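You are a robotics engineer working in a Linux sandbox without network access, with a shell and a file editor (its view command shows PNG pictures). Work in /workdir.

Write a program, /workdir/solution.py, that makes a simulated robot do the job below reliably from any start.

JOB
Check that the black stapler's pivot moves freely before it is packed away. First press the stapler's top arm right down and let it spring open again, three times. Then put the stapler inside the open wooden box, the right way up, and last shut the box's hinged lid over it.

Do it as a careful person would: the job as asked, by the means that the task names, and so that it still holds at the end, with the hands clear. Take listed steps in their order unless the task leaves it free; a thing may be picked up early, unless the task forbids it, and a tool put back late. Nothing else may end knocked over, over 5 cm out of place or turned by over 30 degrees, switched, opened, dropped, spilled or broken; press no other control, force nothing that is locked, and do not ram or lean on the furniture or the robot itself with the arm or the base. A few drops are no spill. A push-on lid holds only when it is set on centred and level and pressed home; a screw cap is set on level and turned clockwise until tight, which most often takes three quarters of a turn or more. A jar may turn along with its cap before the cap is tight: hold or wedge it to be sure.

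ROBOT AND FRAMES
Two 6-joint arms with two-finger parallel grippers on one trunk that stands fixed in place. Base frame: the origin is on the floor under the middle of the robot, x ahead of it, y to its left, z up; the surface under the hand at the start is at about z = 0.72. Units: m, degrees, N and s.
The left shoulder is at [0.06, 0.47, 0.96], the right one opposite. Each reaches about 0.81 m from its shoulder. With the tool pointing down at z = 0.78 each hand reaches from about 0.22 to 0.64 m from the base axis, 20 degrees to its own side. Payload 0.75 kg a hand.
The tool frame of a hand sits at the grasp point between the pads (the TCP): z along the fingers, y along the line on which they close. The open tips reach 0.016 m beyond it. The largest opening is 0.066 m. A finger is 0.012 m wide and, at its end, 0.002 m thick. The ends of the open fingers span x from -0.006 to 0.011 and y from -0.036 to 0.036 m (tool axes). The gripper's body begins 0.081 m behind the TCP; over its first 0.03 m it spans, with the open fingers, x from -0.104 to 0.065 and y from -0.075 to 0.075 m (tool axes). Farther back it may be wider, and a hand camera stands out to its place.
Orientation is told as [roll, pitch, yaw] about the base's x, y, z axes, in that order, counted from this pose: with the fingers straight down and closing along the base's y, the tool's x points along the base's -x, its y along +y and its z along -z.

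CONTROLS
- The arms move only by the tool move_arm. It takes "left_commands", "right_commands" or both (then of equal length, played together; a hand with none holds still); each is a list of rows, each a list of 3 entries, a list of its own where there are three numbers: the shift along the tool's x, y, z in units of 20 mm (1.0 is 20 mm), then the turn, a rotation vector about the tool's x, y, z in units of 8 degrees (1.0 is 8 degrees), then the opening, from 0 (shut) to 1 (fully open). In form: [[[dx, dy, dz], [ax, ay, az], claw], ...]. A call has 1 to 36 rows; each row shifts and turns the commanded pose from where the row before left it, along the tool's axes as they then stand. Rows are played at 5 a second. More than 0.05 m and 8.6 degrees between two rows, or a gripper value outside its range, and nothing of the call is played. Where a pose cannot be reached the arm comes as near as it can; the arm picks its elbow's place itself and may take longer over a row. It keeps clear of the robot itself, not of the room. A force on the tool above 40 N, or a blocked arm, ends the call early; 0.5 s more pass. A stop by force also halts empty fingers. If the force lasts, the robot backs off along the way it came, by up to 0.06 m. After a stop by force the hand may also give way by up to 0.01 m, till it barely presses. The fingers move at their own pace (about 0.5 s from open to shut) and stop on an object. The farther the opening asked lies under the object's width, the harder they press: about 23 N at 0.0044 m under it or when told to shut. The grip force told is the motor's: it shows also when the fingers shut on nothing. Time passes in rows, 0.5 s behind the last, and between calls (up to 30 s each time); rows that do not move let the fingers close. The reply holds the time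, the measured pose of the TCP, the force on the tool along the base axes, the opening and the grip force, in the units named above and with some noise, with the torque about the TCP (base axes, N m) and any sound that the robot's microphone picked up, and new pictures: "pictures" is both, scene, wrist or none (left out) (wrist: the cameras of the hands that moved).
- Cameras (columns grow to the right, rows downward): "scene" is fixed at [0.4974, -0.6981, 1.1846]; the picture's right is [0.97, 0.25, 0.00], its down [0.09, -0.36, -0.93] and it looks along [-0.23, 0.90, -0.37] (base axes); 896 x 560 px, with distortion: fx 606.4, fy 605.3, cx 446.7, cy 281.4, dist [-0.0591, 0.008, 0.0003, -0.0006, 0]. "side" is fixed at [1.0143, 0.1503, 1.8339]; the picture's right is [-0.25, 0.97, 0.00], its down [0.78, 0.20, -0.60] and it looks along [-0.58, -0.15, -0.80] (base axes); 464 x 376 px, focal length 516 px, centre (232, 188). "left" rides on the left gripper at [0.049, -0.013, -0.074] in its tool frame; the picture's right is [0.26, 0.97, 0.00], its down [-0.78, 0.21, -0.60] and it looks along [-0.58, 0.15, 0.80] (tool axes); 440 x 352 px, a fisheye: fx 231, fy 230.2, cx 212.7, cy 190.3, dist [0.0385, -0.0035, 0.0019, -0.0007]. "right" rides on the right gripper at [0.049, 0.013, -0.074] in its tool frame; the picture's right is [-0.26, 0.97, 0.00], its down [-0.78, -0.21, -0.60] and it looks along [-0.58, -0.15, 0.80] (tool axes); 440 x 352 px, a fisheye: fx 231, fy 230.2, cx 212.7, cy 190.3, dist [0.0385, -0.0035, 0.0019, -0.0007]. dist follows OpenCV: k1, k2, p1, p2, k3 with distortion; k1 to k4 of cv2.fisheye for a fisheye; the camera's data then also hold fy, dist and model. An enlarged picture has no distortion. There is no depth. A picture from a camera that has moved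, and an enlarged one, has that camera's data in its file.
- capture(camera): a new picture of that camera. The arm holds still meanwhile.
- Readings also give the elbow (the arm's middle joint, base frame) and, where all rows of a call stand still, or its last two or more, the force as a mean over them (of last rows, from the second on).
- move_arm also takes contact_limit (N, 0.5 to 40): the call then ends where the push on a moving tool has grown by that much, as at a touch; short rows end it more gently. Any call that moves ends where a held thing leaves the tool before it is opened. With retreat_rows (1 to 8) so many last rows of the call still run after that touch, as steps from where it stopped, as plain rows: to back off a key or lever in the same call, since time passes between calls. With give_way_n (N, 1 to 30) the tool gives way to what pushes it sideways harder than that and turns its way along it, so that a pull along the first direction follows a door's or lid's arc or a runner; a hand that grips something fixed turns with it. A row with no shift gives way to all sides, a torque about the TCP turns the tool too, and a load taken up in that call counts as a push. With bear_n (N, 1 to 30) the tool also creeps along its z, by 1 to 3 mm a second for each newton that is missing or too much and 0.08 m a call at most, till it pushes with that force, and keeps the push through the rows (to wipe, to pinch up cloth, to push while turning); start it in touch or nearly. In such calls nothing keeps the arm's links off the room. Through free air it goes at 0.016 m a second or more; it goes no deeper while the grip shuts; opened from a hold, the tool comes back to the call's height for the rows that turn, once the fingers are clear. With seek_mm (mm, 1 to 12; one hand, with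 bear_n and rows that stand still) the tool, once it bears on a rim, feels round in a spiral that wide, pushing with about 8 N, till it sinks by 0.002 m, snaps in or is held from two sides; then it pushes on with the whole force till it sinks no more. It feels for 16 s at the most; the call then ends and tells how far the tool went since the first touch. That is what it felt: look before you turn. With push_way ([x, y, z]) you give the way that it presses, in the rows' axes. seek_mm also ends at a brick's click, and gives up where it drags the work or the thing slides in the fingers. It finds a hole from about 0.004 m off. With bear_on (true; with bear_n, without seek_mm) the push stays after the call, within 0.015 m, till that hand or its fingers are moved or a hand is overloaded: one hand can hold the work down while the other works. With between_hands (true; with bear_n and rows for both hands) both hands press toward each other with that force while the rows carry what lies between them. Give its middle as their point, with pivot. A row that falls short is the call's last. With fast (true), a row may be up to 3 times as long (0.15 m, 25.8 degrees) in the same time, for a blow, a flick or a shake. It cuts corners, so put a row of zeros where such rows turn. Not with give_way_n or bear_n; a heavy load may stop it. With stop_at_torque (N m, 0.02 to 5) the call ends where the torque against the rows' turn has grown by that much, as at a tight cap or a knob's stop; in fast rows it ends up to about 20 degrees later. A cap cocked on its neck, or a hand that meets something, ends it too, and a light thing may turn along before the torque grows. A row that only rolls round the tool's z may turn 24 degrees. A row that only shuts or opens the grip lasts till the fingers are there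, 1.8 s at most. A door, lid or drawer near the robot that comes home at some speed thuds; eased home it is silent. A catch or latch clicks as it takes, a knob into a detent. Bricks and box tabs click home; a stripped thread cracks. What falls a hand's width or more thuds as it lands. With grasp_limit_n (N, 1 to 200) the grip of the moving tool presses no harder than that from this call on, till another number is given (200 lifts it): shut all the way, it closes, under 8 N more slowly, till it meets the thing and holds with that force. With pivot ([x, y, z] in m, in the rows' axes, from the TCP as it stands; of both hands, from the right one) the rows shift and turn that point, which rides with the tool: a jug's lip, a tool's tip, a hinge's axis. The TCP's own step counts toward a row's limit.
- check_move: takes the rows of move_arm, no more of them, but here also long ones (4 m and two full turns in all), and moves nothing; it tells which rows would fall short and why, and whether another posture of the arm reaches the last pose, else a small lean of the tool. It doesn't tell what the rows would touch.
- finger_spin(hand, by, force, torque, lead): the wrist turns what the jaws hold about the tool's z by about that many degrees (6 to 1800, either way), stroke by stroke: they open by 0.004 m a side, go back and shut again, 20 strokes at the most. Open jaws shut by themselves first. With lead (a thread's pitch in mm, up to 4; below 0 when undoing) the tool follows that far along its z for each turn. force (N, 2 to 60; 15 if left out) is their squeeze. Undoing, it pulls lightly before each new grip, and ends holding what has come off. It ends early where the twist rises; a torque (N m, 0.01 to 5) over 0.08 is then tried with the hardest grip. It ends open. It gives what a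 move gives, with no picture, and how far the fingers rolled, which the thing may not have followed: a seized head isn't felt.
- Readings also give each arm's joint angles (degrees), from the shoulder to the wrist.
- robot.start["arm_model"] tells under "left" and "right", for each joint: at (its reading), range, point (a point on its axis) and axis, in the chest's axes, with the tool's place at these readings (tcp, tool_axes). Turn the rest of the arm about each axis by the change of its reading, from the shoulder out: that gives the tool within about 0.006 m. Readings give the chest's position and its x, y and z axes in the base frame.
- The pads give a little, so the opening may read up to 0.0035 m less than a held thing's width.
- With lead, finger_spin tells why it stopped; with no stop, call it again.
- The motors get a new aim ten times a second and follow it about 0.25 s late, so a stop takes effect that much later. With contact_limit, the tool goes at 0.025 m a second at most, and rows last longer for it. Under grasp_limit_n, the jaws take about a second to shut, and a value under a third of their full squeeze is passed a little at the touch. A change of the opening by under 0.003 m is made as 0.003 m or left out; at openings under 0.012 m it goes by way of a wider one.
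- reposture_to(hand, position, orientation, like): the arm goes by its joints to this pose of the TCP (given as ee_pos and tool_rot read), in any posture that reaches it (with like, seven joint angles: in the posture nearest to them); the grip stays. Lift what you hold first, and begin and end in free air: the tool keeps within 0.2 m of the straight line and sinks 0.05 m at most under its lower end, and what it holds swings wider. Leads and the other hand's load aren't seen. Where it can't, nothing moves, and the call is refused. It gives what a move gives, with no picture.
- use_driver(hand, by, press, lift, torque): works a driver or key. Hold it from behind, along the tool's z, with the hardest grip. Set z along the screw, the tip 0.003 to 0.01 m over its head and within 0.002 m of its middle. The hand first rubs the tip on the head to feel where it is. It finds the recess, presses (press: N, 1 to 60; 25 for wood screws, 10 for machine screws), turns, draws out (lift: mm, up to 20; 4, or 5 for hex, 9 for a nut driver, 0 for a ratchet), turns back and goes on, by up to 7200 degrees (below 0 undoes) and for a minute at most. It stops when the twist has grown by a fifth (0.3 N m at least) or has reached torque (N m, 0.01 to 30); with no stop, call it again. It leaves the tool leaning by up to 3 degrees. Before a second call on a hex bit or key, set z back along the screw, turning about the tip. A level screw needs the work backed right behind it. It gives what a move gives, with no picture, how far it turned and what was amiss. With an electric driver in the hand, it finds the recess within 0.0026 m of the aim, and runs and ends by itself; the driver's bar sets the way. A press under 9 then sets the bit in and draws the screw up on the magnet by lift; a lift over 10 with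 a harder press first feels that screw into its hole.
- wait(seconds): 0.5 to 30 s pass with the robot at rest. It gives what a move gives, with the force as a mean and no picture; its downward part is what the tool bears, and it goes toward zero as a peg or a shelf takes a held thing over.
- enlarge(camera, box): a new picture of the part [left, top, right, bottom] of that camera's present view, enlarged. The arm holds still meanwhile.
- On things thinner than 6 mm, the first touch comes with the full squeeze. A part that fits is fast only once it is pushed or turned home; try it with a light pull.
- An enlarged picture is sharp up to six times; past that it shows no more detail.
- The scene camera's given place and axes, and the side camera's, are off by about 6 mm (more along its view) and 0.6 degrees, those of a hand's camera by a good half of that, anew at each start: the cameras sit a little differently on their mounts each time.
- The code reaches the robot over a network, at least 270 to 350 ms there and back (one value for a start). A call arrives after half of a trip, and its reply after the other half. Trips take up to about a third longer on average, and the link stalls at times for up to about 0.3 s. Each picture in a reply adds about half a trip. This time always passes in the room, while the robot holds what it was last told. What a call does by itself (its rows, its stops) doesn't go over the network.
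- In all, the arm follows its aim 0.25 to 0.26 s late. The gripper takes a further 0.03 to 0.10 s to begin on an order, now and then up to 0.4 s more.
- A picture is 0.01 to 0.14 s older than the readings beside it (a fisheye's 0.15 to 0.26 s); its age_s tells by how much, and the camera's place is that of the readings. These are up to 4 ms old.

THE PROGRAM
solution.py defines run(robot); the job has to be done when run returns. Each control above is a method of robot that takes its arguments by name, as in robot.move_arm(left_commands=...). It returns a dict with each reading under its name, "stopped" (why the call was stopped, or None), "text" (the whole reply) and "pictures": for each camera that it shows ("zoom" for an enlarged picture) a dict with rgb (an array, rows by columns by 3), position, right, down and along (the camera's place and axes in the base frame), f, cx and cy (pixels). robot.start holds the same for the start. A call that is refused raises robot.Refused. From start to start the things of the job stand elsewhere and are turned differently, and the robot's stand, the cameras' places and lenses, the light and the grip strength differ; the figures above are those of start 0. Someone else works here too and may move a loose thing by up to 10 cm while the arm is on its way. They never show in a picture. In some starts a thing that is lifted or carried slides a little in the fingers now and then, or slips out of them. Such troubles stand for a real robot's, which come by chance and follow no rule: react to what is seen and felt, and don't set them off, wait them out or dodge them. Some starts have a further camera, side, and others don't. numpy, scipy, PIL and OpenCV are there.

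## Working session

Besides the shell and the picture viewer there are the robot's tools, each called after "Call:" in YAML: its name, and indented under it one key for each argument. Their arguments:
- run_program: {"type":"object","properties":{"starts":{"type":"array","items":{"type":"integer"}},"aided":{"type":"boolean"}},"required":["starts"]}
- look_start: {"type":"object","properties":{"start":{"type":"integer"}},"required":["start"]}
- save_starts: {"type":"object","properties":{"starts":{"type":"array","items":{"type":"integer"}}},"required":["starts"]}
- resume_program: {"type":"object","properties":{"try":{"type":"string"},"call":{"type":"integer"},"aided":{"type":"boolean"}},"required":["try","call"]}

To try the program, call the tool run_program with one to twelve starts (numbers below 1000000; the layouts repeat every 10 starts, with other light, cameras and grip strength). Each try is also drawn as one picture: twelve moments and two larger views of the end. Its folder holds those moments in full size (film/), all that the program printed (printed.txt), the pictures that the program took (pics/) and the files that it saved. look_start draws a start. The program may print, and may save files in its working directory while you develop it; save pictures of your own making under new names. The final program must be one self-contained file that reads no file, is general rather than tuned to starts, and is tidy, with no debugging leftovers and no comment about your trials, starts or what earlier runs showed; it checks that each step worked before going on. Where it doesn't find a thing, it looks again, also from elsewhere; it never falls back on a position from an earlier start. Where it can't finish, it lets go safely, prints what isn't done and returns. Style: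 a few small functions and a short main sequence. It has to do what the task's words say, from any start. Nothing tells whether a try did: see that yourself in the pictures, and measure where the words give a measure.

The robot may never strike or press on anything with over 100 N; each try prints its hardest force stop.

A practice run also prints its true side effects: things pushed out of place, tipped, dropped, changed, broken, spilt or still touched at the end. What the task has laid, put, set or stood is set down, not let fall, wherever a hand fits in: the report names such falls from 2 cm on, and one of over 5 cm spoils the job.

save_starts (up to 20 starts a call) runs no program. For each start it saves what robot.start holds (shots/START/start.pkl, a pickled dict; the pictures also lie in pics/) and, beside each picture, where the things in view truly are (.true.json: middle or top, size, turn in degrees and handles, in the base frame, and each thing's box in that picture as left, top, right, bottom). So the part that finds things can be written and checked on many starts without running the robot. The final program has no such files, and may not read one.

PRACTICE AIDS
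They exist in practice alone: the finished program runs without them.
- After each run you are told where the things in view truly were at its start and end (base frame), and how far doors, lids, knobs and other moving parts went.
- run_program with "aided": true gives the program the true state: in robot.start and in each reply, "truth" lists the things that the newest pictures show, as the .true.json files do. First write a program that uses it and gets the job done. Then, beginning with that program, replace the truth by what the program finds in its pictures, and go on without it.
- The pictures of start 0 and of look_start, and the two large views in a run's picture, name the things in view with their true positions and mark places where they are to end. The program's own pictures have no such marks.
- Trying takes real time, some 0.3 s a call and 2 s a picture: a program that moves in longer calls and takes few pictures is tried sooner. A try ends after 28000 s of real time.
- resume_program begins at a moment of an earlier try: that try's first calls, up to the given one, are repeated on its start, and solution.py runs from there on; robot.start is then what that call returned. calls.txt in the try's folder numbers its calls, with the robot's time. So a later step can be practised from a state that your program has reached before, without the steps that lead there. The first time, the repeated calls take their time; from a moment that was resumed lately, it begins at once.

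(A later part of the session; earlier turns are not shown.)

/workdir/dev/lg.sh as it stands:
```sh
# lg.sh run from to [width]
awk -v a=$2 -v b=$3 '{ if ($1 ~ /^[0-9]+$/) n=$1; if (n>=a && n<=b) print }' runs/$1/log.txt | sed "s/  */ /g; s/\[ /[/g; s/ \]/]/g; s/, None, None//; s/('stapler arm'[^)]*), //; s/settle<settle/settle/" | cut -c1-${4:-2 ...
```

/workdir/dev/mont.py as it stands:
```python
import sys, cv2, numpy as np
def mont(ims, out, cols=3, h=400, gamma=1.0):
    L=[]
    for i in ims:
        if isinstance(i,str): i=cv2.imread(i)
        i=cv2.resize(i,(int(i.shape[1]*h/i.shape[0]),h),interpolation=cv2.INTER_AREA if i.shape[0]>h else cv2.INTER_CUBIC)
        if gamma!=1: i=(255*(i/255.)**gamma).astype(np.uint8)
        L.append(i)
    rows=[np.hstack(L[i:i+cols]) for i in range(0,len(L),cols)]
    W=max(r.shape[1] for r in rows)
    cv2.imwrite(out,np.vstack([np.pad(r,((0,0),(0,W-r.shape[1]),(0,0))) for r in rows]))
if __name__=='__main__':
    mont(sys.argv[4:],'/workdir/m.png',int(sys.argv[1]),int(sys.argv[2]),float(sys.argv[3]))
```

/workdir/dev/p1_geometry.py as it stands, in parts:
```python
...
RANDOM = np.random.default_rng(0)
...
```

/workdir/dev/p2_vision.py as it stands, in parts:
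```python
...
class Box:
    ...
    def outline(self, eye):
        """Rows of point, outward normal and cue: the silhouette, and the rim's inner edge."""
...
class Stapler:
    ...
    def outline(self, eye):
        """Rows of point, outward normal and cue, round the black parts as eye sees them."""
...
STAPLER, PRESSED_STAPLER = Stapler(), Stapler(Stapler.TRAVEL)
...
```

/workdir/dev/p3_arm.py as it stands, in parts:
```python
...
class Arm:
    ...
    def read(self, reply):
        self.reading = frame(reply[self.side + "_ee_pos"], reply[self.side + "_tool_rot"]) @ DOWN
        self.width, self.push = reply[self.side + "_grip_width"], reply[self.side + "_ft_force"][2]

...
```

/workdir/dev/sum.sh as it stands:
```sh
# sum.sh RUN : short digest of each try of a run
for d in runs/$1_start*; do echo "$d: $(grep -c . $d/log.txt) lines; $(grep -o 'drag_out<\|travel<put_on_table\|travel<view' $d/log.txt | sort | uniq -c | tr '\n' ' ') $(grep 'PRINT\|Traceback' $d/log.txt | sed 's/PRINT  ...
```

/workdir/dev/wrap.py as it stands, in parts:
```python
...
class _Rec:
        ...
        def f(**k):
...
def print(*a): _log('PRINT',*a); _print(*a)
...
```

View /workdir/m.png

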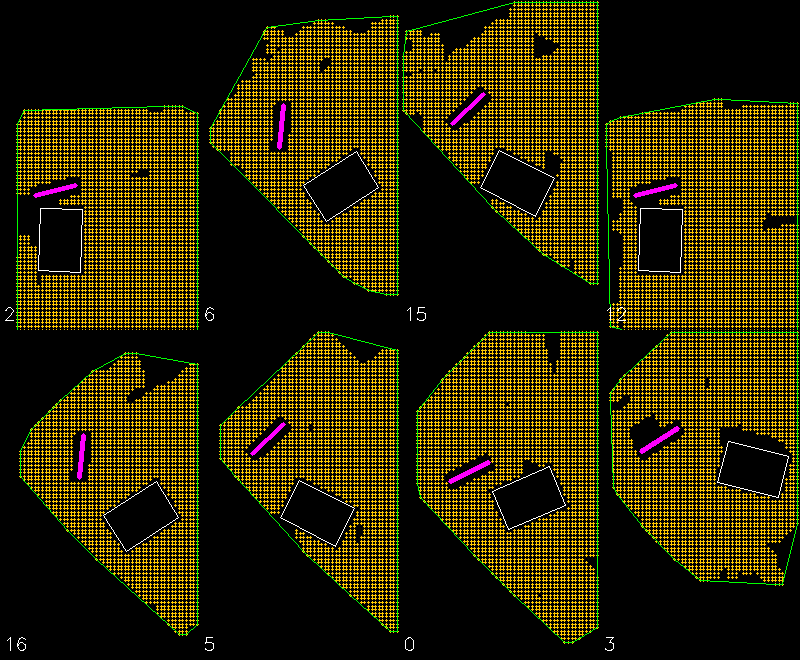

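Call:
run_program:
  starts: [100,101,102,103,104,105]
  aided: false

```text
start 100: the program ran to its end; ended at 236 s after 150 calls; force stops 0; side effects: none; picture: runs/027_start100/film.png
truly, at the start (base frame, m): stapler arm middle [0.323, 0.076, 0.761], turned to -0.0 degrees (shut 0.0, open 9.0); stapler middle [0.322, 0.076, 0.736], turned 26.0 degrees; block box top [0.52, -0.011, 0.726], turned -67.0 degrees; block box lid middle [0.485, 0.073, 0.858], turned to 104.0 degrees (shut 0.0, open 104.0); block box middle [0.52, -0.011, 0.754], turned -67.0 degrees; eraser middle [0.432, 0.291, 0.726], turned -135.0 degrees; USB cable connector middle [0.487, -0.336, 0.723], turned -135.0 degrees; USB cable connector middle [0.563, -0.329, 0.723], turned 45.0 degrees; USB cable middle [0.566, -0.339, 0.722]
truly, at the end (base frame, m): stapler arm middle [0.52, -0.014, 0.767], turned to -0.0 degrees (shut 0.0, open 9.0); stapler middle [0.519, -0.015, 0.742], turned 38.0 degrees; block box lid middle [0.521, -0.013, 0.792], turned to -0.0 degrees (shut 0.0, open 104.0); eraser middle [0.432, 0.291, 0.726], turned -135.0 degrees; USB cable connector middle [0.487, -0.336, 0.723], turned -135.0 degrees; USB cable connector middle [0.563, -0.329, 0.723], turned 45.0 degrees; USB cable middle [0.566, -0.339, 0.722]
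truly, parts that move: stapler arm turns from 0 (shut) to 9 (open) degrees: -0 at the start, -0 to 9 on the way, -0 at the end; block box lid turns from 0 (shut) to 104 (open) degrees: 104 at the start, -0 to 104 on the way, -0 at the end

start 101: the program ran to its end; ended at 228 s after 148 calls; force stops 0; side effects: none; picture: runs/027_start101/film.png
truly, at the start (base frame, m): stapler arm middle [0.288, 0.262, 0.761], turned to -0.0 degrees (shut 0.0, open 9.0); stapler middle [0.286, 0.261, 0.736], turned 29.0 degrees; block box top [0.489, 0.098, 0.726], turned 178.0 degrees; block box lid middle [0.581, 0.095, 0.858], turned to 104.0 degrees (shut 0.0, open 104.0); block box middle [0.489, 0.098, 0.754], turned 178.0 degrees; eraser middle [0.352, 0.426, 0.726], turned -135.0 degrees; USB cable connector middle [0.452, -0.301, 0.723], turned -135.0 degrees
truly, at the end (base frame, m): stapler arm middle [0.486, 0.097, 0.767], turned to -0.0 degrees (shut 0.0, open 9.0); stapler middle [0.486, 0.096, 0.742], turned 102.0 degrees; block box top [0.489, 0.098, 0.726], turned 178.0 degrees; block box lid middle [0.487, 0.098, 0.792], turned to -0.0 degrees (shut 0.0, open 104.0); eraser middle [0.352, 0.426, 0.726], turned -135.0 degrees; USB cable connector middle [0.452, -0.301, 0.723], turned -135.0 degrees; USB cable connector middle [0.528, -0.293, 0.723], turned 45.0 degrees; USB cable middle [0.53, -0.304, 0.722]
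truly, parts that move: stapler arm turns from 0 (shut) to 9 (open) degrees: -0 at the start, -0 to 9 on the way, -0 at the end; block box lid turns from 0 (shut) to 104 (open) degrees: 104 at the start, -0 to 104 on the way, -0 at the end

start 102: the program ran to its end; ended at 279 s after 162 calls; force stops 0; side effects: none; picture: runs/027_start102/film.png
truly, at the start (base frame, m): stapler arm middle [0.274, -0.085, 0.761], turned to -0.0 degrees (shut 0.0, open 9.0); stapler middle [0.275, -0.085, 0.736], turned -166.0 degrees; block box top [0.291, -0.251, 0.726], turned 178.0 degrees; block box lid middle [0.383, -0.254, 0.858], turned to 104.0 degrees (shut 0.0, open 104.0); block box middle [0.291, -0.251, 0.754], turned 178.0 degrees; USB cable connector middle [0.166, -0.58, 0.723], turned 0.0 degrees; USB cable middle [0.16, -0.59, 0.722]
truly, at the end (base frame, m): stapler middle [0.291, -0.252, 0.742], turned -76.0 degrees; block box lid middle [0.289, -0.251, 0.792], turned to -0.0 degrees (shut 0.0, open 104.0); block box middle [0.291, -0.251, 0.754], turned 178.0 degrees
truly, parts that move: stapler arm turns from 0 (shut) to 9 (open) degrees: -0 at the start, -0 to 9 on the way, -0 at the end; block box lid turns from 0 (shut) to 104 (open) degrees: 104 at the start, -0 to 104 on the way, -0 at the end

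start 103: the program ran to its end; ended at 253 s after 174 calls; force stops 0; side effects: stapler arm is still touched; stapler does not stay where it was left; picture: runs/027_start103/film.png
truly, at the start (base frame, m): stapler arm middle [0.29, 0.184, 0.761], turned to -0.0 degrees (shut 0.0, open 9.0); stapler middle [0.289, 0.183, 0.736], turned 32.0 degrees; block box top [0.601, 0.086, 0.726], turned -104.0 degrees; block box lid middle [0.623, 0.176, 0.858], turned to 104.0 degrees (shut 0.0, open 104.0); eraser middle [0.448, 0.378, 0.726], turned -135.0 degrees
truly, at the end (base frame, m): stapler arm middle [0.601, 0.081, 0.861], turned to -0.0 degrees (shut 0.0, open 9.0); stapler middle [0.603, 0.081, 0.836], turned 172.0 degrees; block box top [0.601, 0.086, 0.726], turned -104.0 degrees; block box lid middle [0.623, 0.176, 0.858], turned to 104.0 degrees (shut 0.0, open 104.0); block box middle [0.601, 0.086, 0.754], turned -104.0 degrees; ream of paper middle [0.813, -0.148, 0.746], turned -145.0 degrees; eraser middle [0.448, 0.378, 0.726], turned -135.0 degrees; USB cable connector middle [0.452, -0.301, 0.723], turned -135.0 degrees; USB cable connector middle [0.528, -0.293, 0.723], turned 45.0 degrees; USB cable middle [0.53, -0.304, 0.722]
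truly, parts that move: stapler arm turns from 0 (shut) to 9 (open) degrees: -0 at the start, -0 to 9 on the way, -0 at the end; block box lid turns from 0 (shut) to 104 (open) degrees: 104 at the start, 104 to 104 on the way, 104 at the end
pack_stapler: the stapler has to be gripped anew
les(self.shape, self.as_seen(index), offsets, self.solids)
                                ~~~~~~~~~~~~~~~~^^^^^^^^^^^^^^^^^^^^^^^^^^^^^^^^^^^^^^^^^^^^^^^^^^^^^^^
  File "solution.py", line 328, in profiles
    outline = outline[self.shows(place(pose, outline[:, :3]), solids)]
                      ~~~~~~~~~~^^^^^^^^^^^^^^^^^^^^^^^^^^^^^^^^^^^^^
  File "solution.py", line 323, in shows
    return ahead & np.isfinite(self.sample(points, BLACK)) & ~hidden(points, self.eye, [SHELF, *solids])
                               ~~~~~~~~~~~^^^^^^^^^^^^^^^
  File "solution.py", line 317, in sample
    found = cv2.remap(self.cues(blur), u, v, cv2.INTER_LINEAR, borderValue=(np.nan,) * 4)
cv2.error: OpenCV(4.12.0) /io/opencv/modules/imgproc/src/imgwarp.cpp:1713: error: (-215:Assertion failed) dst.cols < SHRT_MAX && dst.rows < SHRT_MAX && src.cols < SHRT_MAX && src.rows < SHRT_MAX in function 'remap'

start 104: the program ran to its end; ended at 218 s after 148 calls; force stops 0; side effects: none; picture: runs/027_start104/film.png
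truly, at the start (base frame, m): stapler arm middle [0.246, 0.247, 0.761], turned to -0.0 degrees (shut 0.0, open 9.0); stapler middle [0.247, 0.248, 0.736], turned -147.0 degrees; block box top [0.468, 0.04, 0.726], turned -109.0 degrees; block box lid middle [0.498, 0.127, 0.858], turned to 104.0 degrees (shut 0.0, open 104.0); block box middle [0.468, 0.04, 0.754], turned -109.0 degrees; eraser middle [0.447, 0.376, 0.726], turned -135.0 degrees; USB cable connector middle [0.452, -0.301, 0.723], turned -135.0 degrees; USB cable connector middle [0.528, -0.293, 0.723], turned 45.0 degrees; USB cable middle [0.53, -0.304, 0.722]
truly, at the end (base frame, m): stapler arm middle [0.466, 0.038, 0.767], turned to -0.0 degrees (shut 0.0, open 9.0); stapler middle [0.465, 0.038, 0.742], turned -13.0 degrees; block box top [0.468, 0.04, 0.726], turned -109.0 degrees; block box lid middle [0.468, 0.038, 0.792], turned to -0.0 degrees (shut 0.0, open 104.0); eraser middle [0.447, 0.376, 0.726], turned -135.0 degrees; USB cable connector middle [0.452, -0.301, 0.723], turned -135.0 degrees; USB cable connector middle [0.528, -0.293, 0.723], turned 45.0 degrees; USB cable middle [0.53, -0.304, 0.722]; block box middle [0.468, 0.04, 0.754], turned -109.0 degrees
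truly, parts that move: stapler arm turns from 0 (shut) to 9 (open) degrees: -0 at the start, -0 to 9 on the way, -0 at the end; block box lid turns from 0 (shut) to 104 (open) degrees: 104 at the start, -0 to 104 on the way, -0 at the end

start 105: the program ran to its end; ended at 227 s after 146 calls; force stops 0; side effects: none; picture: runs/027_start105/film.png
truly, at the start (base frame, m): stapler arm middle [0.316, 0.185, 0.761], turned to -0.0 degrees (shut 0.0, open 9.0); stapler middle [0.317, 0.186, 0.736], turned -137.0 degrees; block box top [0.482, -0.061, 0.726], turned -117.0 degrees; block box lid middle [0.524, 0.021, 0.858], turned to 104.0 degrees (shut 0.0, open 104.0); block box middle [0.482, -0.061, 0.754], turned -117.0 degrees; eraser middle [0.441, 0.229, 0.726], turned -135.0 degrees
truly, at the end (base frame, m): stapler arm middle [0.482, -0.068, 0.767], turned to -0.0 degrees (shut 0.0, open 9.0); stapler middle [0.483, -0.068, 0.742], turned 146.0 degrees; block box top [0.482, -0.058, 0.726], turned -118.0 degrees; block box lid middle [0.481, -0.06, 0.792], turned to -0.0 degrees (shut 0.0, open 104.0); eraser middle [0.441, 0.229, 0.726], turned -135.0 degrees; block box middle [0.482, -0.058, 0.754], turned -118.0 degrees; USB cable connector middle [0.593, -0.301, 0.723], turned -135.0 degrees
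truly, parts that move: stapler arm turns from 0 (shut) to 9 (open) degrees: -0 at the start, -0 to 9 on the way, -0 at the end; block box lid turns from 0 (shut) to 104 (open) degrees: 104 at the start, -0 to 104 on the way, -0 at the end
```

```bash
cd /workdir; sh dev/sum.sh 027; sh dev/lg.sh 027_start103 88 200 200 | grep -v "settle at\|feel<"; tail -32 runs/027_start103/log.txt | grep File
```

```text
runs/027_start100: 137 lines;    mem 222 cpu 45
runs/027_start101: 134 lines;    mem 220 cpu 50
runs/027_start102: 147 lines;    mem 272 cpu 57
runs/027_start103: 185 lines;       1 travel<put_on_table       1 travel<view  pack_stapler: the stapler has to be gripped anew|Traceback (most recent call last):|  mem 283 cpu 77
runs/027_start104: 133 lines;    mem 228 cpu 44
runs/027_start105: 135 lines;    mem 224 cpu 48
 89 SEE stapler [0.292 0.1831 0.72 -0. -0. 32.3] [0.76 0.77 0.74] [144 70 121] ev 150 others [] [-2.5 -1.8 -0.4 2.9 -2.2 1. -4.4]
 settled [-0.3 -0. 0.1 0.2 0.2 0.1]
 96 SEE stapler [0.2907 0.1829 0.72 -0. -0. 32.9] [0.74 0.72 0.78] [133 54 123] ev 140 others [] [-2.3 -1.4 -1.1 3.1 -1.9 0.9 -4.2]
 97 t=127 l grip<take_hold at [0.2991 0.1885 0.8081] lag [4.1 -1.5 4.8 -0.1 -0.8 0.1] F [2.0, -2.0, 5.1] w 0.0579 span 0.396 
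 settled [-2.8 0.2 -0.7 0.2 0.4 -0.4]
102 t=133 l grip<take_hold at [0.2965 0.1883 0.7626] lag [2.6 0.1 3.6 -0.1 -0.3 0.2] F [-9.9, 6.1, 8.3] w 0.0321 span 0.392 
105 SEE stapler [0.2908 0.1851 0.72 -0. 0. 33.4] [0.7 0.68 0.73] [102 40 77] ev 89 others [] [-3.9 -0.7 -1.7 3.8 -1. 0.8 -3.6]
106 t=138 l lift<pick_up at [0.2954 0.1926 0.8559] lag [-0.6 3.5 -13.9 1.2 1. 0.3] F [-0.1, 0.9, -12.2] w 0.0333 span 0.404 
109 SEE stapler [0.2815 0.1861 0.8087 4.5 22.3 32.4] [0.31 0.63 0.6] [106 49 80] ev 38 others [(37, 3), (37, 3), (36, 5), (36, 3), (36, 5), (21, 5)] [-4.5 1.3 0.2 3. -1.7 0.8 -4.9]
113 t=157 l travel<put_on_table at [0.2896 0.2028 0.8582] lag [2.2 0.1 3.7 0. -0.5 0.3] F [1.8, -0.9, 4.6] w 0.0333 span 0.375 
116 SEE stapler [0.2894 0.2018 0.8092 -1.3 -3.9 -39.7] [0.38 0.73 0.77] [33 39 76] ev 55 others [(54, 1), (53, 1), (50, 4), (47, 7), (23, 24), (10, 43)] [-3.4 0.6 0.3 2.2 -1.4 0.8 -3.4]
 settled [-0.9 2.6 -1.3 0.2 0.1 -0.1]
 settled [1.1 -0.6 1. 0.1 -0.1 0.]
130 t=180 l grip<release at [0.2923 0.1978 0.7654] lag [4. -0.6 4.1 0. -1.1 -0.1] F [-2.6, 2.1, 0.4] w 0.0453 span 0.381 
131 t=182 l lift<release at [0.2907 0.2016 0.8617] lag [-1.5 3.9 -10.8 1.5 1. -0.1] F [0.1, 0.2, -9.7] w 0.0453 span 0.397 
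132 t=184 l grip<release at [0.2907 0.2015 0.8622] lag [-1.5 3.8 -10.3 1.5 1. -0.1] F [0.3, -0.3, -0.6] w 0.066 span 0.398 
135 SEE box [0.6047 0.0862 0.72 -0. -0. -104.1] [0.74 0.7 0.67] [269 160 124] ev 225 others [] [-2.1 -1.9 -1.1 2.2 -1.7 0.8 -5.2]
135 SEE stapler [0.2911 0.2003 0.72 0. 0. -39.1] [0.71 0.73 0.73] [77 57 125] ev 108 others [] [-1.9 -2.1 -0.6 2.5 -1.1 0.8 -4.2]
PRINT pack_stapler: the stapler has to be gripped anew
136 t=192 l travel<park at [0.2982 0.5614 1.0643] lag [-1.8 -2.5 4.2 -0.2 -0.9 -0.1] F [0.5, -0.9, 5.7] w 0.066 span 0.402 
138 SEE box [0.6005 0.0854 0.72 0. -0. -103.9] [0.72 0.73] [269 252] ev 220 others []
138 SEE stapler [0.2897 0.2024 0.72 -0. -0. -39.3] [0.71 0.79] [76 89] ev 74 others [(61, 6), (-3, 11), (-26, 11)]
138 SEE stapler [0.2897 0.2025 0.72 -0. -0. -39.3] [0.71 0.79] [76 90] ev 75 others [(66, 152), (50, 155), (49, 8), (-4, 12), (-5, 154), (-14, 157)]
139 t=202 l travel<view at [0.3821 0.3588 0.9364] lag [2.4 0.5 6.3 -0. -0.7 0.1] F [1.4, -0.2, 6.0] w 0.066 span 0.396 
142 SEE stapler [0.286 0.1967 0.72 -0. -0. -39.] [0.71 0.78 0.75] [77 88 104] ev 119 others [(92, 6), (76, 148), (62, 144), (19, 15), (18, 13), (6, 158)] [0.1 -0.2 -0.5 1.9 1.2 0.2 -0.8]
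146 t=216 l travel<hover at [0.2965 0.1902 0.8549] lag [3.5 -0.8 6. -0.5 -0.8 -0.] F [2.3, -1.2, 5.6] w 0.066 span 0.441 
149 SEE stapler [0.2916 0.1992 0.72 -0. -0. -39.] [0.71 0.75 0.72] [77 68 121] ev 111 others [] [-0.9 -2.7 -0.7 3.4 0.7 0.7 -4.7]
 settled [0.1 0.3 -0.3 -0.2 -0. -0.1]
156 SEE stapler [0.2912 0.2008 0.72 -0. -0. -39.] [0.7 0.73 0.78] [61 57 122] ev 107 others [] [-1.3 -2.4 -1. 3.6 0.5 0.8 -3.6]
157 t=226 l grip<take_hold at [0.2976 0.1948 0.8065] lag [2.7 -1. 2.7 -0.1 -0.6 0.1] F [-0.6, 0.9, 4.2] w 0.0579 span 0.445 
 settled [-0.4 0.8 0.5 0.1 -0.1 -0.]
162 t=232 l grip<take_hold at [0.2971 0.1965 0.7628] lag [2.5 -1.3 3.1 0. -0.6 -0.1] F [-1.1, -0.6, 5.4] w 0.0324 span 0.442 
165 SEE stapler [0.2918 0.201 0.72 -0. 0. -38.7] [0.63 0.71 0.79] [32 40 77] ev 64 others [] [-2.5 -2.1 -1.3 3.4 0.6 0.7 -2.6]
166 t=237 l lift<pick_up at [0.2951 0.1999 0.8551] lag [-2.2 3.6 -14.9 1.7 1.3 -0.] F [0.3, 0.8, -10.7] w 0.0324 span 0.451 
169 SEE stapler [0.2889 0.2047 0.8136 0.2 2.9 -38.] [0.43 0.78 0.8] [33 42 78] ev 63 others [(62, 1), (61, 0), (60, 4), (54, 8), (32, 25), (17, 45)] [-2. -2. -1.7 3.2 0.1 0.7 -2.1]
171 t=252 l travel<hover at [0.5882 0.0859 0.8596] lag [-1.2 -0.7 0.2 0.4 0.1 -0.3] F [-1.9, 0.5, 2.5] w 0.0324 span 0.59 
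174 SEE box [0.5991 0.0881 0.72 0. 0. -103.7] [0.79 0.7 0.47] [198 80 36] ev 135 others [] [-2. -2. -1.7 3.2 0.1 0.7 -2.1]
Traceback (most recent call last):
 File "solution.py", line 1292, in run
 try: _run(_Rec(robot))
 ~~~~^^^^^^^^^^^^^
 File "solution.py", line 1234, in run
 if not attempt(cell, step):
 ~~~~~~~^^^^^^^^^^^^
 File "solution.py", line 1206, in attempt
 step(cell)
 ~~~~^^^^^^
 File "solution.py", line 1166, in pack_stapler
 put_in_box(cell)
 ~~~~~~~~~~^^^^^^
 File "solution.py", line 1157, in put_in_box
 check_load(cell, arm, cell.hover(arm, cell.box, raised(berth @ np.linalg.inv(arm.load), HOVER)))
 ~~~~~~~~~~^^^^^^^^^^^^^^^^^^^^^^^^^^^^^^^^^^^^^^^^^^^^^^^^^^^^^^^^^^^^^^^^^^^^^^^^^^^^^^^^^^^^^^
 File "solution.py", line 1061, in check_load
 match = max((Match(STAPLER, pose, pictures, HELD, cell.box.solids) for pose in poses), key=lambda m: m.evidence)
 File "solution.py", line 1061, in <genexpr>
 match = max((Match(STAPLER, pose, pictures, HELD, cell.box.solids) for pose in poses), key=lambda m: m.evidence)
 ~~~~~^^^^^^^^^^^^^^^^^^^^^^^^^^^^^^^^^^^^^^^^^^^^^^^^
 File "solution.py", line 1276, in minit
 _M(s,*a,**k); _ML.append(s)
 ~~^^^^^^^^^^
 File "solution.py", line 399, in __init__
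 self.improve(width)
 ~~~~~~~~~~~~^^^^^^^
 File "solution.py", line 426, in improve
 points, normals, strength = picture.profiles(self.shape, self.as_seen(index), offsets, self.solids)
 ~~~~~~~~~~~~~~~~^^^^^^^^^^^^^^^^^^^^^^^^^^^^^^^^^^^^^^^^^^^^^^^^^^^^^^^
 File "solution.py", line 328, in profiles
 outline = outline[self.shows(place(pose, outline[:, :3]), solids)]
 ~~~~~~~~~~^^^^^^^^^^^^^^^^^^^^^^^^^^^^^^^^^^^^^
 File "solution.py", line 323, in shows
 return ahead & np.isfinite(self.sample(points, BLACK)) & ~hidden(points, self.eye, [SHELF, *solids])
 ~~~~~~~~~~~^^^^^^^^^^^^^^^
 File "solution.py", line 317, in sample
 found = cv2.remap(self.cues(blur), u, v, cv2.INTER_LINEAR, borderValue=(np.nan,) * 4)
cv2.error: OpenCV(4.12.0) /io/opencv/modules/imgproc/src/imgwarp.cpp:1713: error: (-215:Assertion failed) dst.cols < SHRT_MAX && dst.rows < SHRT_MAX && src.cols < SHRT_MAX && src.rows < SHRT_MAX in fu


mem 283 cpu 77
  File "solution.py", line 1166, in pack_stapler
  File "solution.py", line 1157, in put_in_box
  File "solution.py", line 1061, in check_load
  File "solution.py", line 1061, in <genexpr>
  File "solution.py", line 1276, in minit
  File "solution.py", line 399, in __init__
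  File "solution.py", line 426, in improve
  File "solution.py", line 328, in profiles
  File "solution.py", line 323, in shows
  File "solution.py", line 317, in sample
```

View /workdir/runs/027_start103/film.png

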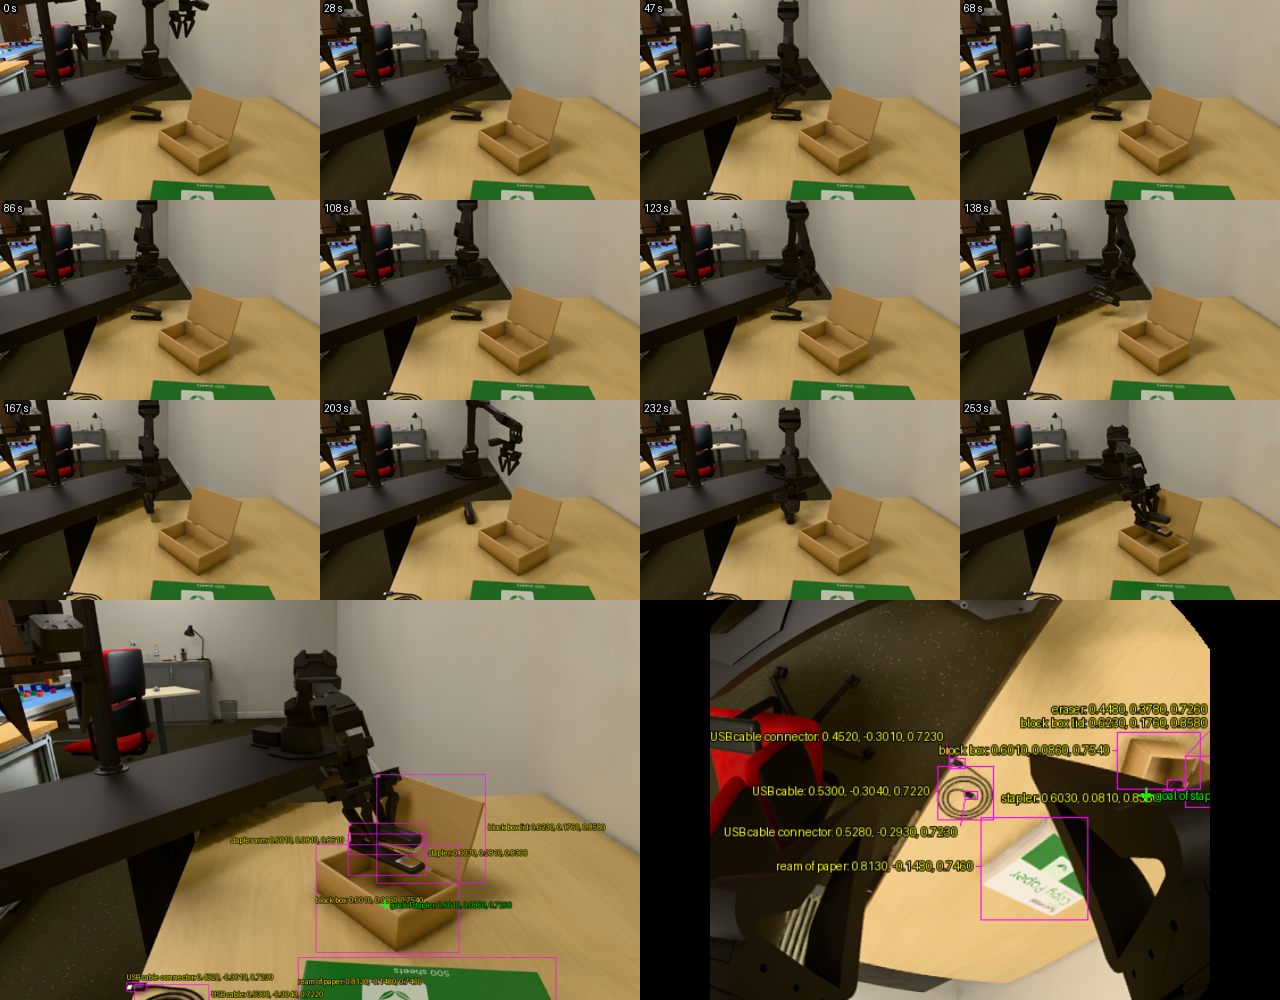

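```bash
cd /workdir; export OMP_NUM_THREADS=1 OPENBLAS_NUM_THREADS=1; cat > dev/t29.py <<'E'
import sys,re,glob,numpy as np
for run in sys.argv[1:]:
  for d in sorted(glob.glob(f'runs/{run}_start*')):
    L=open(d+'/log.txt').read().split('\n'); out=[]
    for i,l in enumerate(L):
        if 'lift<pick_up' in l:
            w0=[x for x in L[:i] if 'grip<' in x][-1]; pos=np.array(re.findall(r'at \[([^\]]*)\]',w0)[0].split(),float)
            s0=np.array(re.findall(r'\[([^\]]*)\]',[x for x in L[:i] if 'SEE stapler' in x][-1])[0].split(),float)
            nx=[x for x in L[i:i+4] if 'SEE stapler' in x]
            if not nx: out.append('none'); continue
            s1=np.array(re.findall(r'\[([^\]]*)\]',nx[0])[0].split(),float); a=np.radians(s0[5]); off=pos-s0[:3]
            out.append(f"along {1000*(off[0]*np.cos(a)+off[1]*np.sin(a)):5.1f} h {1000*off[2]:4.1f} w {w0.split(' w ')[1].split()[0]} -> {l.split(' w ')[1].split()[0]} pitch {s1[4]:5.1f} roll {s1[3]:5.1f}")
    print(d[5:],' | '.join(out))
E
python3 dev/t29.py 017 018 020 021 026 027
cat > dev/t30.py <<'E'
exec(open('/workdir/dev/vt.py').read())
print(max((len(STAPLER.outline(e)),tuple(e.round(3))) for e in RANDOM.normal(size=(300,3))*.04+(0,0,.03)))
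E
python3 dev/t30.py
```

```text
017_start33 none
017_start34 along  -2.7 h 43.5 w 0.0328 -> 0.0327 pitch  -1.4 roll  -1.0
017_start35 along   0.5 h 43.3 w 0.035 -> 0.035 pitch   0.1 roll -15.6
017_start36 along   2.1 h 44.8 w 0.035 -> 0.035 pitch  -0.4 roll  -3.2
017_start37 along   0.1 h 43.6 w 0.0331 -> 0.0331 pitch   0.2 roll  -3.1
017_start38 along  -1.6 h 43.7 w 0.0323 -> 0.0323 pitch  -0.9 roll  -2.7
018_start36 along   3.4 h 45.0 w 0.035 -> 0.035 pitch  -1.8 roll  -4.6
018_start40 along -13.6 h 45.5 w 0.0336 -> 0.0335 pitch   5.0 roll   0.5
018_start43 none
018_start46 along   3.7 h 36.9 w 0.032 -> 0.032 pitch  -2.3 roll  -1.3
018_start50 along -12.1 h 46.8 w 0.035 -> 0.035 pitch   0.5 roll  -3.6
018_start56 along   1.6 h 45.8 w 0.0348 -> 0.0348 pitch  -2.5 roll  -1.4
020_start41 along  -1.9 h 43.4 w 0.0321 -> 0.0321 pitch   0.1 roll   0.8
020_start42 along -14.8 h 47.6 w 0.0325 -> 0.0325 pitch  -4.5 roll   2.8
020_start44 along  -3.0 h 43.9 w 0.0328 -> 0.0328 pitch  -0.8 roll  -2.2
020_start45 none
020_start47 along  -1.7 h 44.5 w 0.0316 -> 0.0316 pitch   0.6 roll  -0.5
020_start60 along   0.0 h 43.6 w 0.0324 -> 0.0324 pitch   1.0 roll   2.6
021_start48 none
021_start49 none
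021_start51 along  -2.6 h 43.6 w 0.0317 -> 0.0317 pitch  -3.0 roll  -0.2
021_start52 along -14.9 h 45.4 w 0.0323 -> 0.0323 pitch  -3.7 roll   3.8
021_start53 along   0.8 h 44.6 w 0.0329 -> 0.0329 pitch  -0.3 roll   0.9
021_start54 along  -1.2 h 43.8 w 0.0328 -> 0.0328 pitch  12.4 roll   0.2
026_start49 along   6.2 h 44.2 w 0.033 -> 0.035 pitch   6.2 roll   2.6
027_start100 along   7.9 h 42.5 w 0.0331 -> 0.0331 pitch   0.9 roll   0.1
027_start101 along   8.9 h 43.3 w 0.0322 -> 0.0322 pitch  -3.0 roll  -1.6
027_start102 along   7.4 h 44.0 w 0.0322 -> 0.0322 pitch  -2.4 roll   4.9
027_start103 along   6.5 h 42.6 w 0.0321 -> 0.0333 pitch  22.3 roll   4.5 | along   6.9 h 42.8 w 0.0324 -> 0.0324 pitch   2.9 roll   0.2
027_start104 along   7.6 h 42.5 w 0.0329 -> 0.0331 pitch  26.6 roll  -0.5
027_start105 along  10.7 h 42.7 w 0.0331 -> 0.0331 pitch   0.1 roll  -1.7
(41194, (np.float64(0.014), np.float64(0.019), np.float64(0.052)))
```

```bash
cd /workdir; export OMP_NUM_THREADS=1 OPENBLAS_NUM_THREADS=1; sh dev/lg.sh 027_start104 95 135 200 | grep -v "settle at"; cat dev/x_com.py; n=$(grep -A2 "lift<pick_up" runs/027_start104/log.txt | grep SEE | head -1 | awk '{print $1}'); python3 dev/see.py 027_start104 $((n-4)),$n 3 400; cp m.png m1.png; python3 dev/see.py 027_start103 105,109 3 400; python3 -c "
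import cv2,numpy as np
a,b=cv2.imread('m1.png'),cv2.imread('m.png'); w=max(a.shape[1],b.shape[1]); f=lambda i:np.pad(i,((0,0),(0,w-i.shape[1]),(0,0)))
cv2.imwrite('m.png',cv2.resize(np.hstack([f(a),f(b)]),None,fx=.75,fy=.75))"
```

```text
 97 SEE stapler [0.2448 0.2517 0.72 0. -0. -147.1] [0.64 0.72 0.77] [134 70 124] ev 132 others [] [-2.2 -1. -2.9 1.5 1.5 -0. 0.3]
 98 t=123 l grip<take_hold at [0.2375 0.2494 0.8068] lag [2.8 -0.5 3.3 -0.3 -0.9 -0.2] F [-0.7, 1.3, 5.8] w 0.0574 span 0.308 
 settled [-1.5 1.6 -1. 0.2 0.5 -0.1]
103 t=129 l grip<take_hold at [0.2354 0.2486 0.7625] lag [2.1 0. 2.9 -0.3 -0.8 -0.] F [-3.1, 2.4, 6.0] w 0.0329 span 0.3 
106 SEE stapler [0.2414 0.2533 0.72 0. -0. -147.9] [0.58 0.67 0.66] [95 63 90] ev 81 others [] [-3.3 -1.9 -2.6 2.1 2.7 -0.2 0.9]
107 t=133 l lift<pick_up at [0.2329 0.2528 0.8613] lag [-1.9 3. -8.3 1.1 0.9 0.2] F [1.4, -0.6, -13.0] w 0.0331 span 0.317 
112 t=150 l travel<hover at [0.4688 0.0473 0.852] lag [-2.8 2.9 -1.9 0.9 0.2 0.1] F [-15.8, 18.0, -0.4] w 0.0331 span 0.56 
115 SEE box [0.4706 0.0485 0.72 0. -0. -109.1] [0.8 0.7 0.49] [188 192 43] ev 175 others [] [-3.3 -1.9 -2.6 2.1 2.7 -0.2 0.9]
115 SEE stapler [0.4471 0.0483 0.8202 -0.5 26.6 -4.5] [0.66 0.69 0.64] [65 36 73] ev 61 others [(60, 1), (54, 1), (10, 19), (1, 64), (-11, 97), (-13, 86)] [-0.8 -2.1 -3. 2.7 1.5 -0.5 3.4]
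 settled [0. -1.3 0.9 0. -0.4 -0.1]
 settled [0.4 2.7 -0.6 0.2 -0.2 0.6]
123 t=168 l feel<put_down at [0.4779 0.0487 0.7839] lag [-0.4 4.5 -1. 0.8 0. 0.5] F [-9.5, 12.0, 4.6] w 0.0331 span 0.51 
124 t=169 l feel<put_down at [0.4778 0.0483 0.7804] lag [-0.5 4.1 -1. 1. 0.1 0.2] F [-9.1, 12.8, 5.1] w 0.0331 span 0.51 
125 t=170 l feel<put_down at [0.478 0.0483 0.777] lag [-0.3 4.1 -0.8 1. 0.1 0.2] F [-9.3, 13.1, 4.5] w 0.0331 span 0.511 
126 t=171 l feel<put_down at [0.4779 0.0483 0.7726] lag [-0.3 4.1 -1.7 1. 0.1 0.] F [-10.2, 14.0, 4.5] w 0.0331 span 0.51 
127 t=172 l feel<put_down at [0.4783 0.0479 0.7705] lag [0.1 3.6 -0.3 1. 0.1 0.] F [-10.4, 13.7, 5.3] w 0.0331 span 0.511 
128 t=173 l feel<put_down at [0.4791 0.0467 0.7692] lag [0.8 2.4 1.9 0.7 -0.1 0.2] F [-9.2, 11.6, 7.0] w 0.0331 span 0.512 
129 t=174 l feel<put_down at [0.4794 0.0462 0.7658] lag [1.1 1.9 2. 0.4 -0.1 0.2] F [-8.9, 10.6, 6.9] w 0.0331 span 0.512 
130 t=176 l grip<release at [0.4787 0.0464 0.765] lag [0.4 2.1 1.2 0.3 0.2 0.3] F [-0.6, 0.6, 0.0] w 0.0452 span 0.512 
131 t=178 l lift<release at [0.4759 0.0508 0.8466] lag [-2.7 4.4 -25.5 2.1 1.1 0.1] F [0.6, -1.2, -9.5] w 0.0452 span 0.516 
132 t=180 l grip<release at [0.4758 0.0507 0.847] lag [-2.8 4.3 -25.1 2.1 1.1 0.3] F [1.2, -1.5, -0.3] w 0.0661 span 0.516 
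135 SEE box [0.4714 0.0472 0.72 0. -0. -108.9] [0.78 0.72 0.67] [215 177 123] ev 222 others [] [0.7 -2.4 -0.7 1.6 0.2 -1. 4.6]
135 SEE stapler [0.4691 0.0466 0.7265 -0. 0. -12.9] [0.59 0.63 0.55] [67 73 121] ev 73 others [(44, 152)] [0.7 -2.3 -0.6 1.8 0.2 -1.1 3.6]

def _truth(robot,cam):
    r=robot.capture(camera=cam); t=r.get('truth'); t=t.get('things',t) if isinstance(t,dict) else t
    return {x['name']:x for x in t if 'stapler' in x['name']}
def _limit(arm,n):
    arm.read(arm.robot.move_arm(**{arm.side+'_commands':[[[0,0,0],[0,0,0],0]]*4},grasp_limit_n=n,pictures='none'))
def _run(robot):
    cell=Cell(robot); cell.survey()
    for along in (0.0,0.008,-0.008):
        arm,grip=cell.choose(lambda arm:plan_grip(arm,cell.stapler.pose,cell.box.pose,[along]))
        take_hold(cell,arm,grip); spot=cell.stapler.pose
        arm.load=np.linalg.inv(arm.pose)@spot
        arm.lift(.02)
        for n in (200,8,5,4,3,2.5,2,1.5):
            try: _limit(arm,n)
            except Exception as e: _log('limit',e)
            t=_truth(robot,arm.side); s=t['stapler']; a=t.get('stapler arm',{})
            print('along',along,'N',n,'w',arm.width,'tilt',s['tilt'],s['foot_top_z'],'pivot z',a.get('pivot',[0,0,0])[2],'centre z',s['centre'][2])
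            if s['foot_top_z'][0]<.723: break
        _limit(arm,200)
        arm.load=None; arm.move([raised(arm.pose,-.025)],touching=True); release(cell,arm,spot); cell.find(cell.stapler,cell.pictures(arm))
```

View /workdir/m.png

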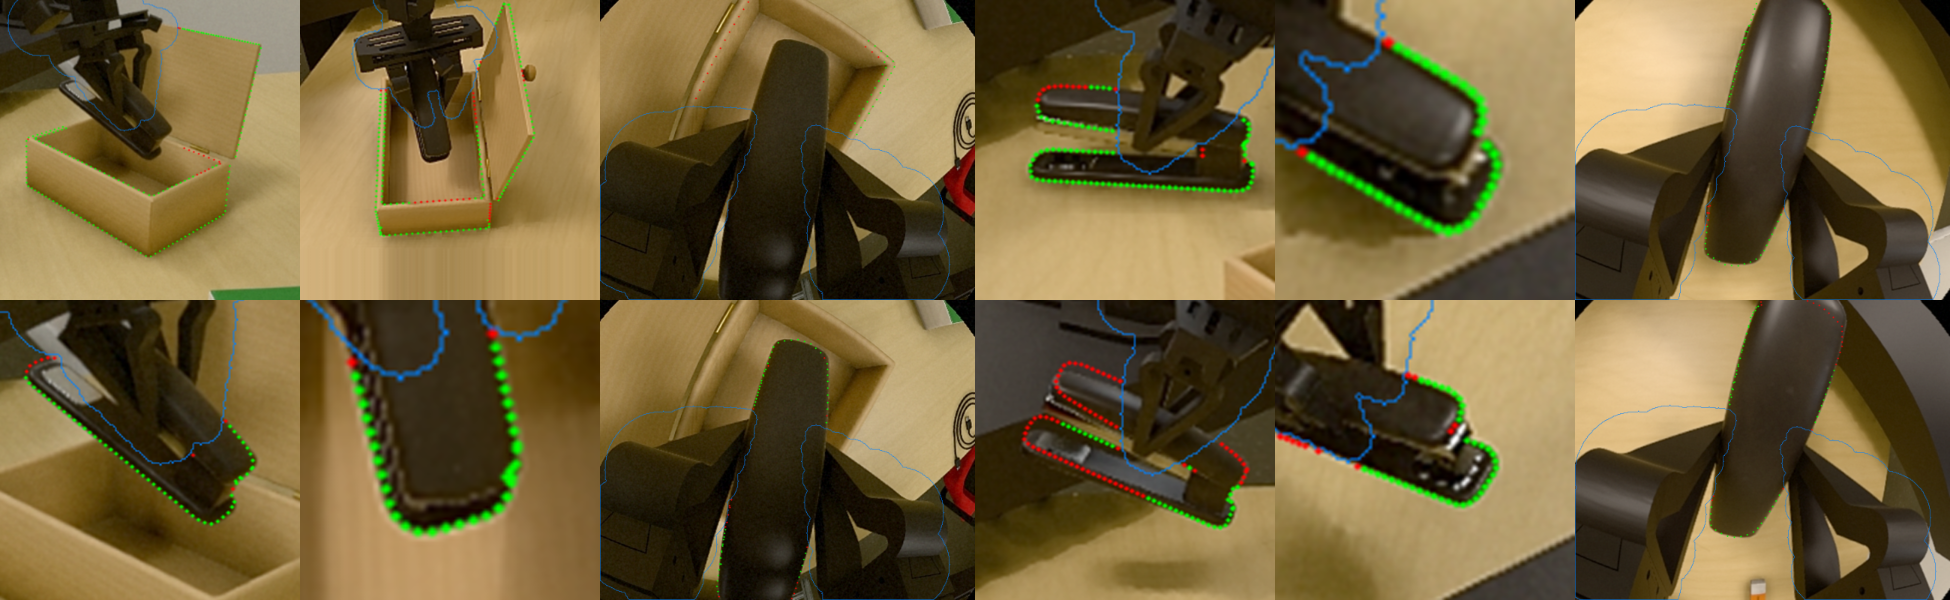

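```bash
cd /workdir; export OMP_NUM_THREADS=1 OPENBLAS_NUM_THREADS=1; python3 dev/see.py 027_start104 c108,c109,c110,c105,c106 3 440; sed -n '106,111p' runs/027_start104/calls.txt; ls runs/027_start104/pics | tail -20 | tr '\n' ' '; cat runs/027_start104/pics/$(ls runs/027_start104/pics | grep json | tail -3 | head -1) | head -30
```

```text
106 129.8 s capture
107 133.4 s move_arm
108 133.7 s capture
109 134.2 s capture
110 134.7 s capture
111 148.1 s move_arm
131_side.json 131_side.png 132_left.json 132_left.png 153_scene.json 153_scene.png 154_side.json 154_side.png 155_left.json 155_left.png 159_scene.json 159_scene.png 160_side.json 160_side.png 161_left.json 161_left.png 169_scene.json 169_scene.png 170_side.json 170_side.png {"position": [0.3365, 0.194, 1.0193], "right": [0.0909, 0.9644, -0.2482], "down": [0.485, 0.1748, 0.8569], "along": [0.8698, -0.1982, -0.4518], "f": 231.0, "cx": 212.7, "cy": 190.3, "fy": 230.2, "dist": [0.0385, -0.0035, 0.0019, -0.0007], "model": "fisheye", "age_s": 0.169}
```

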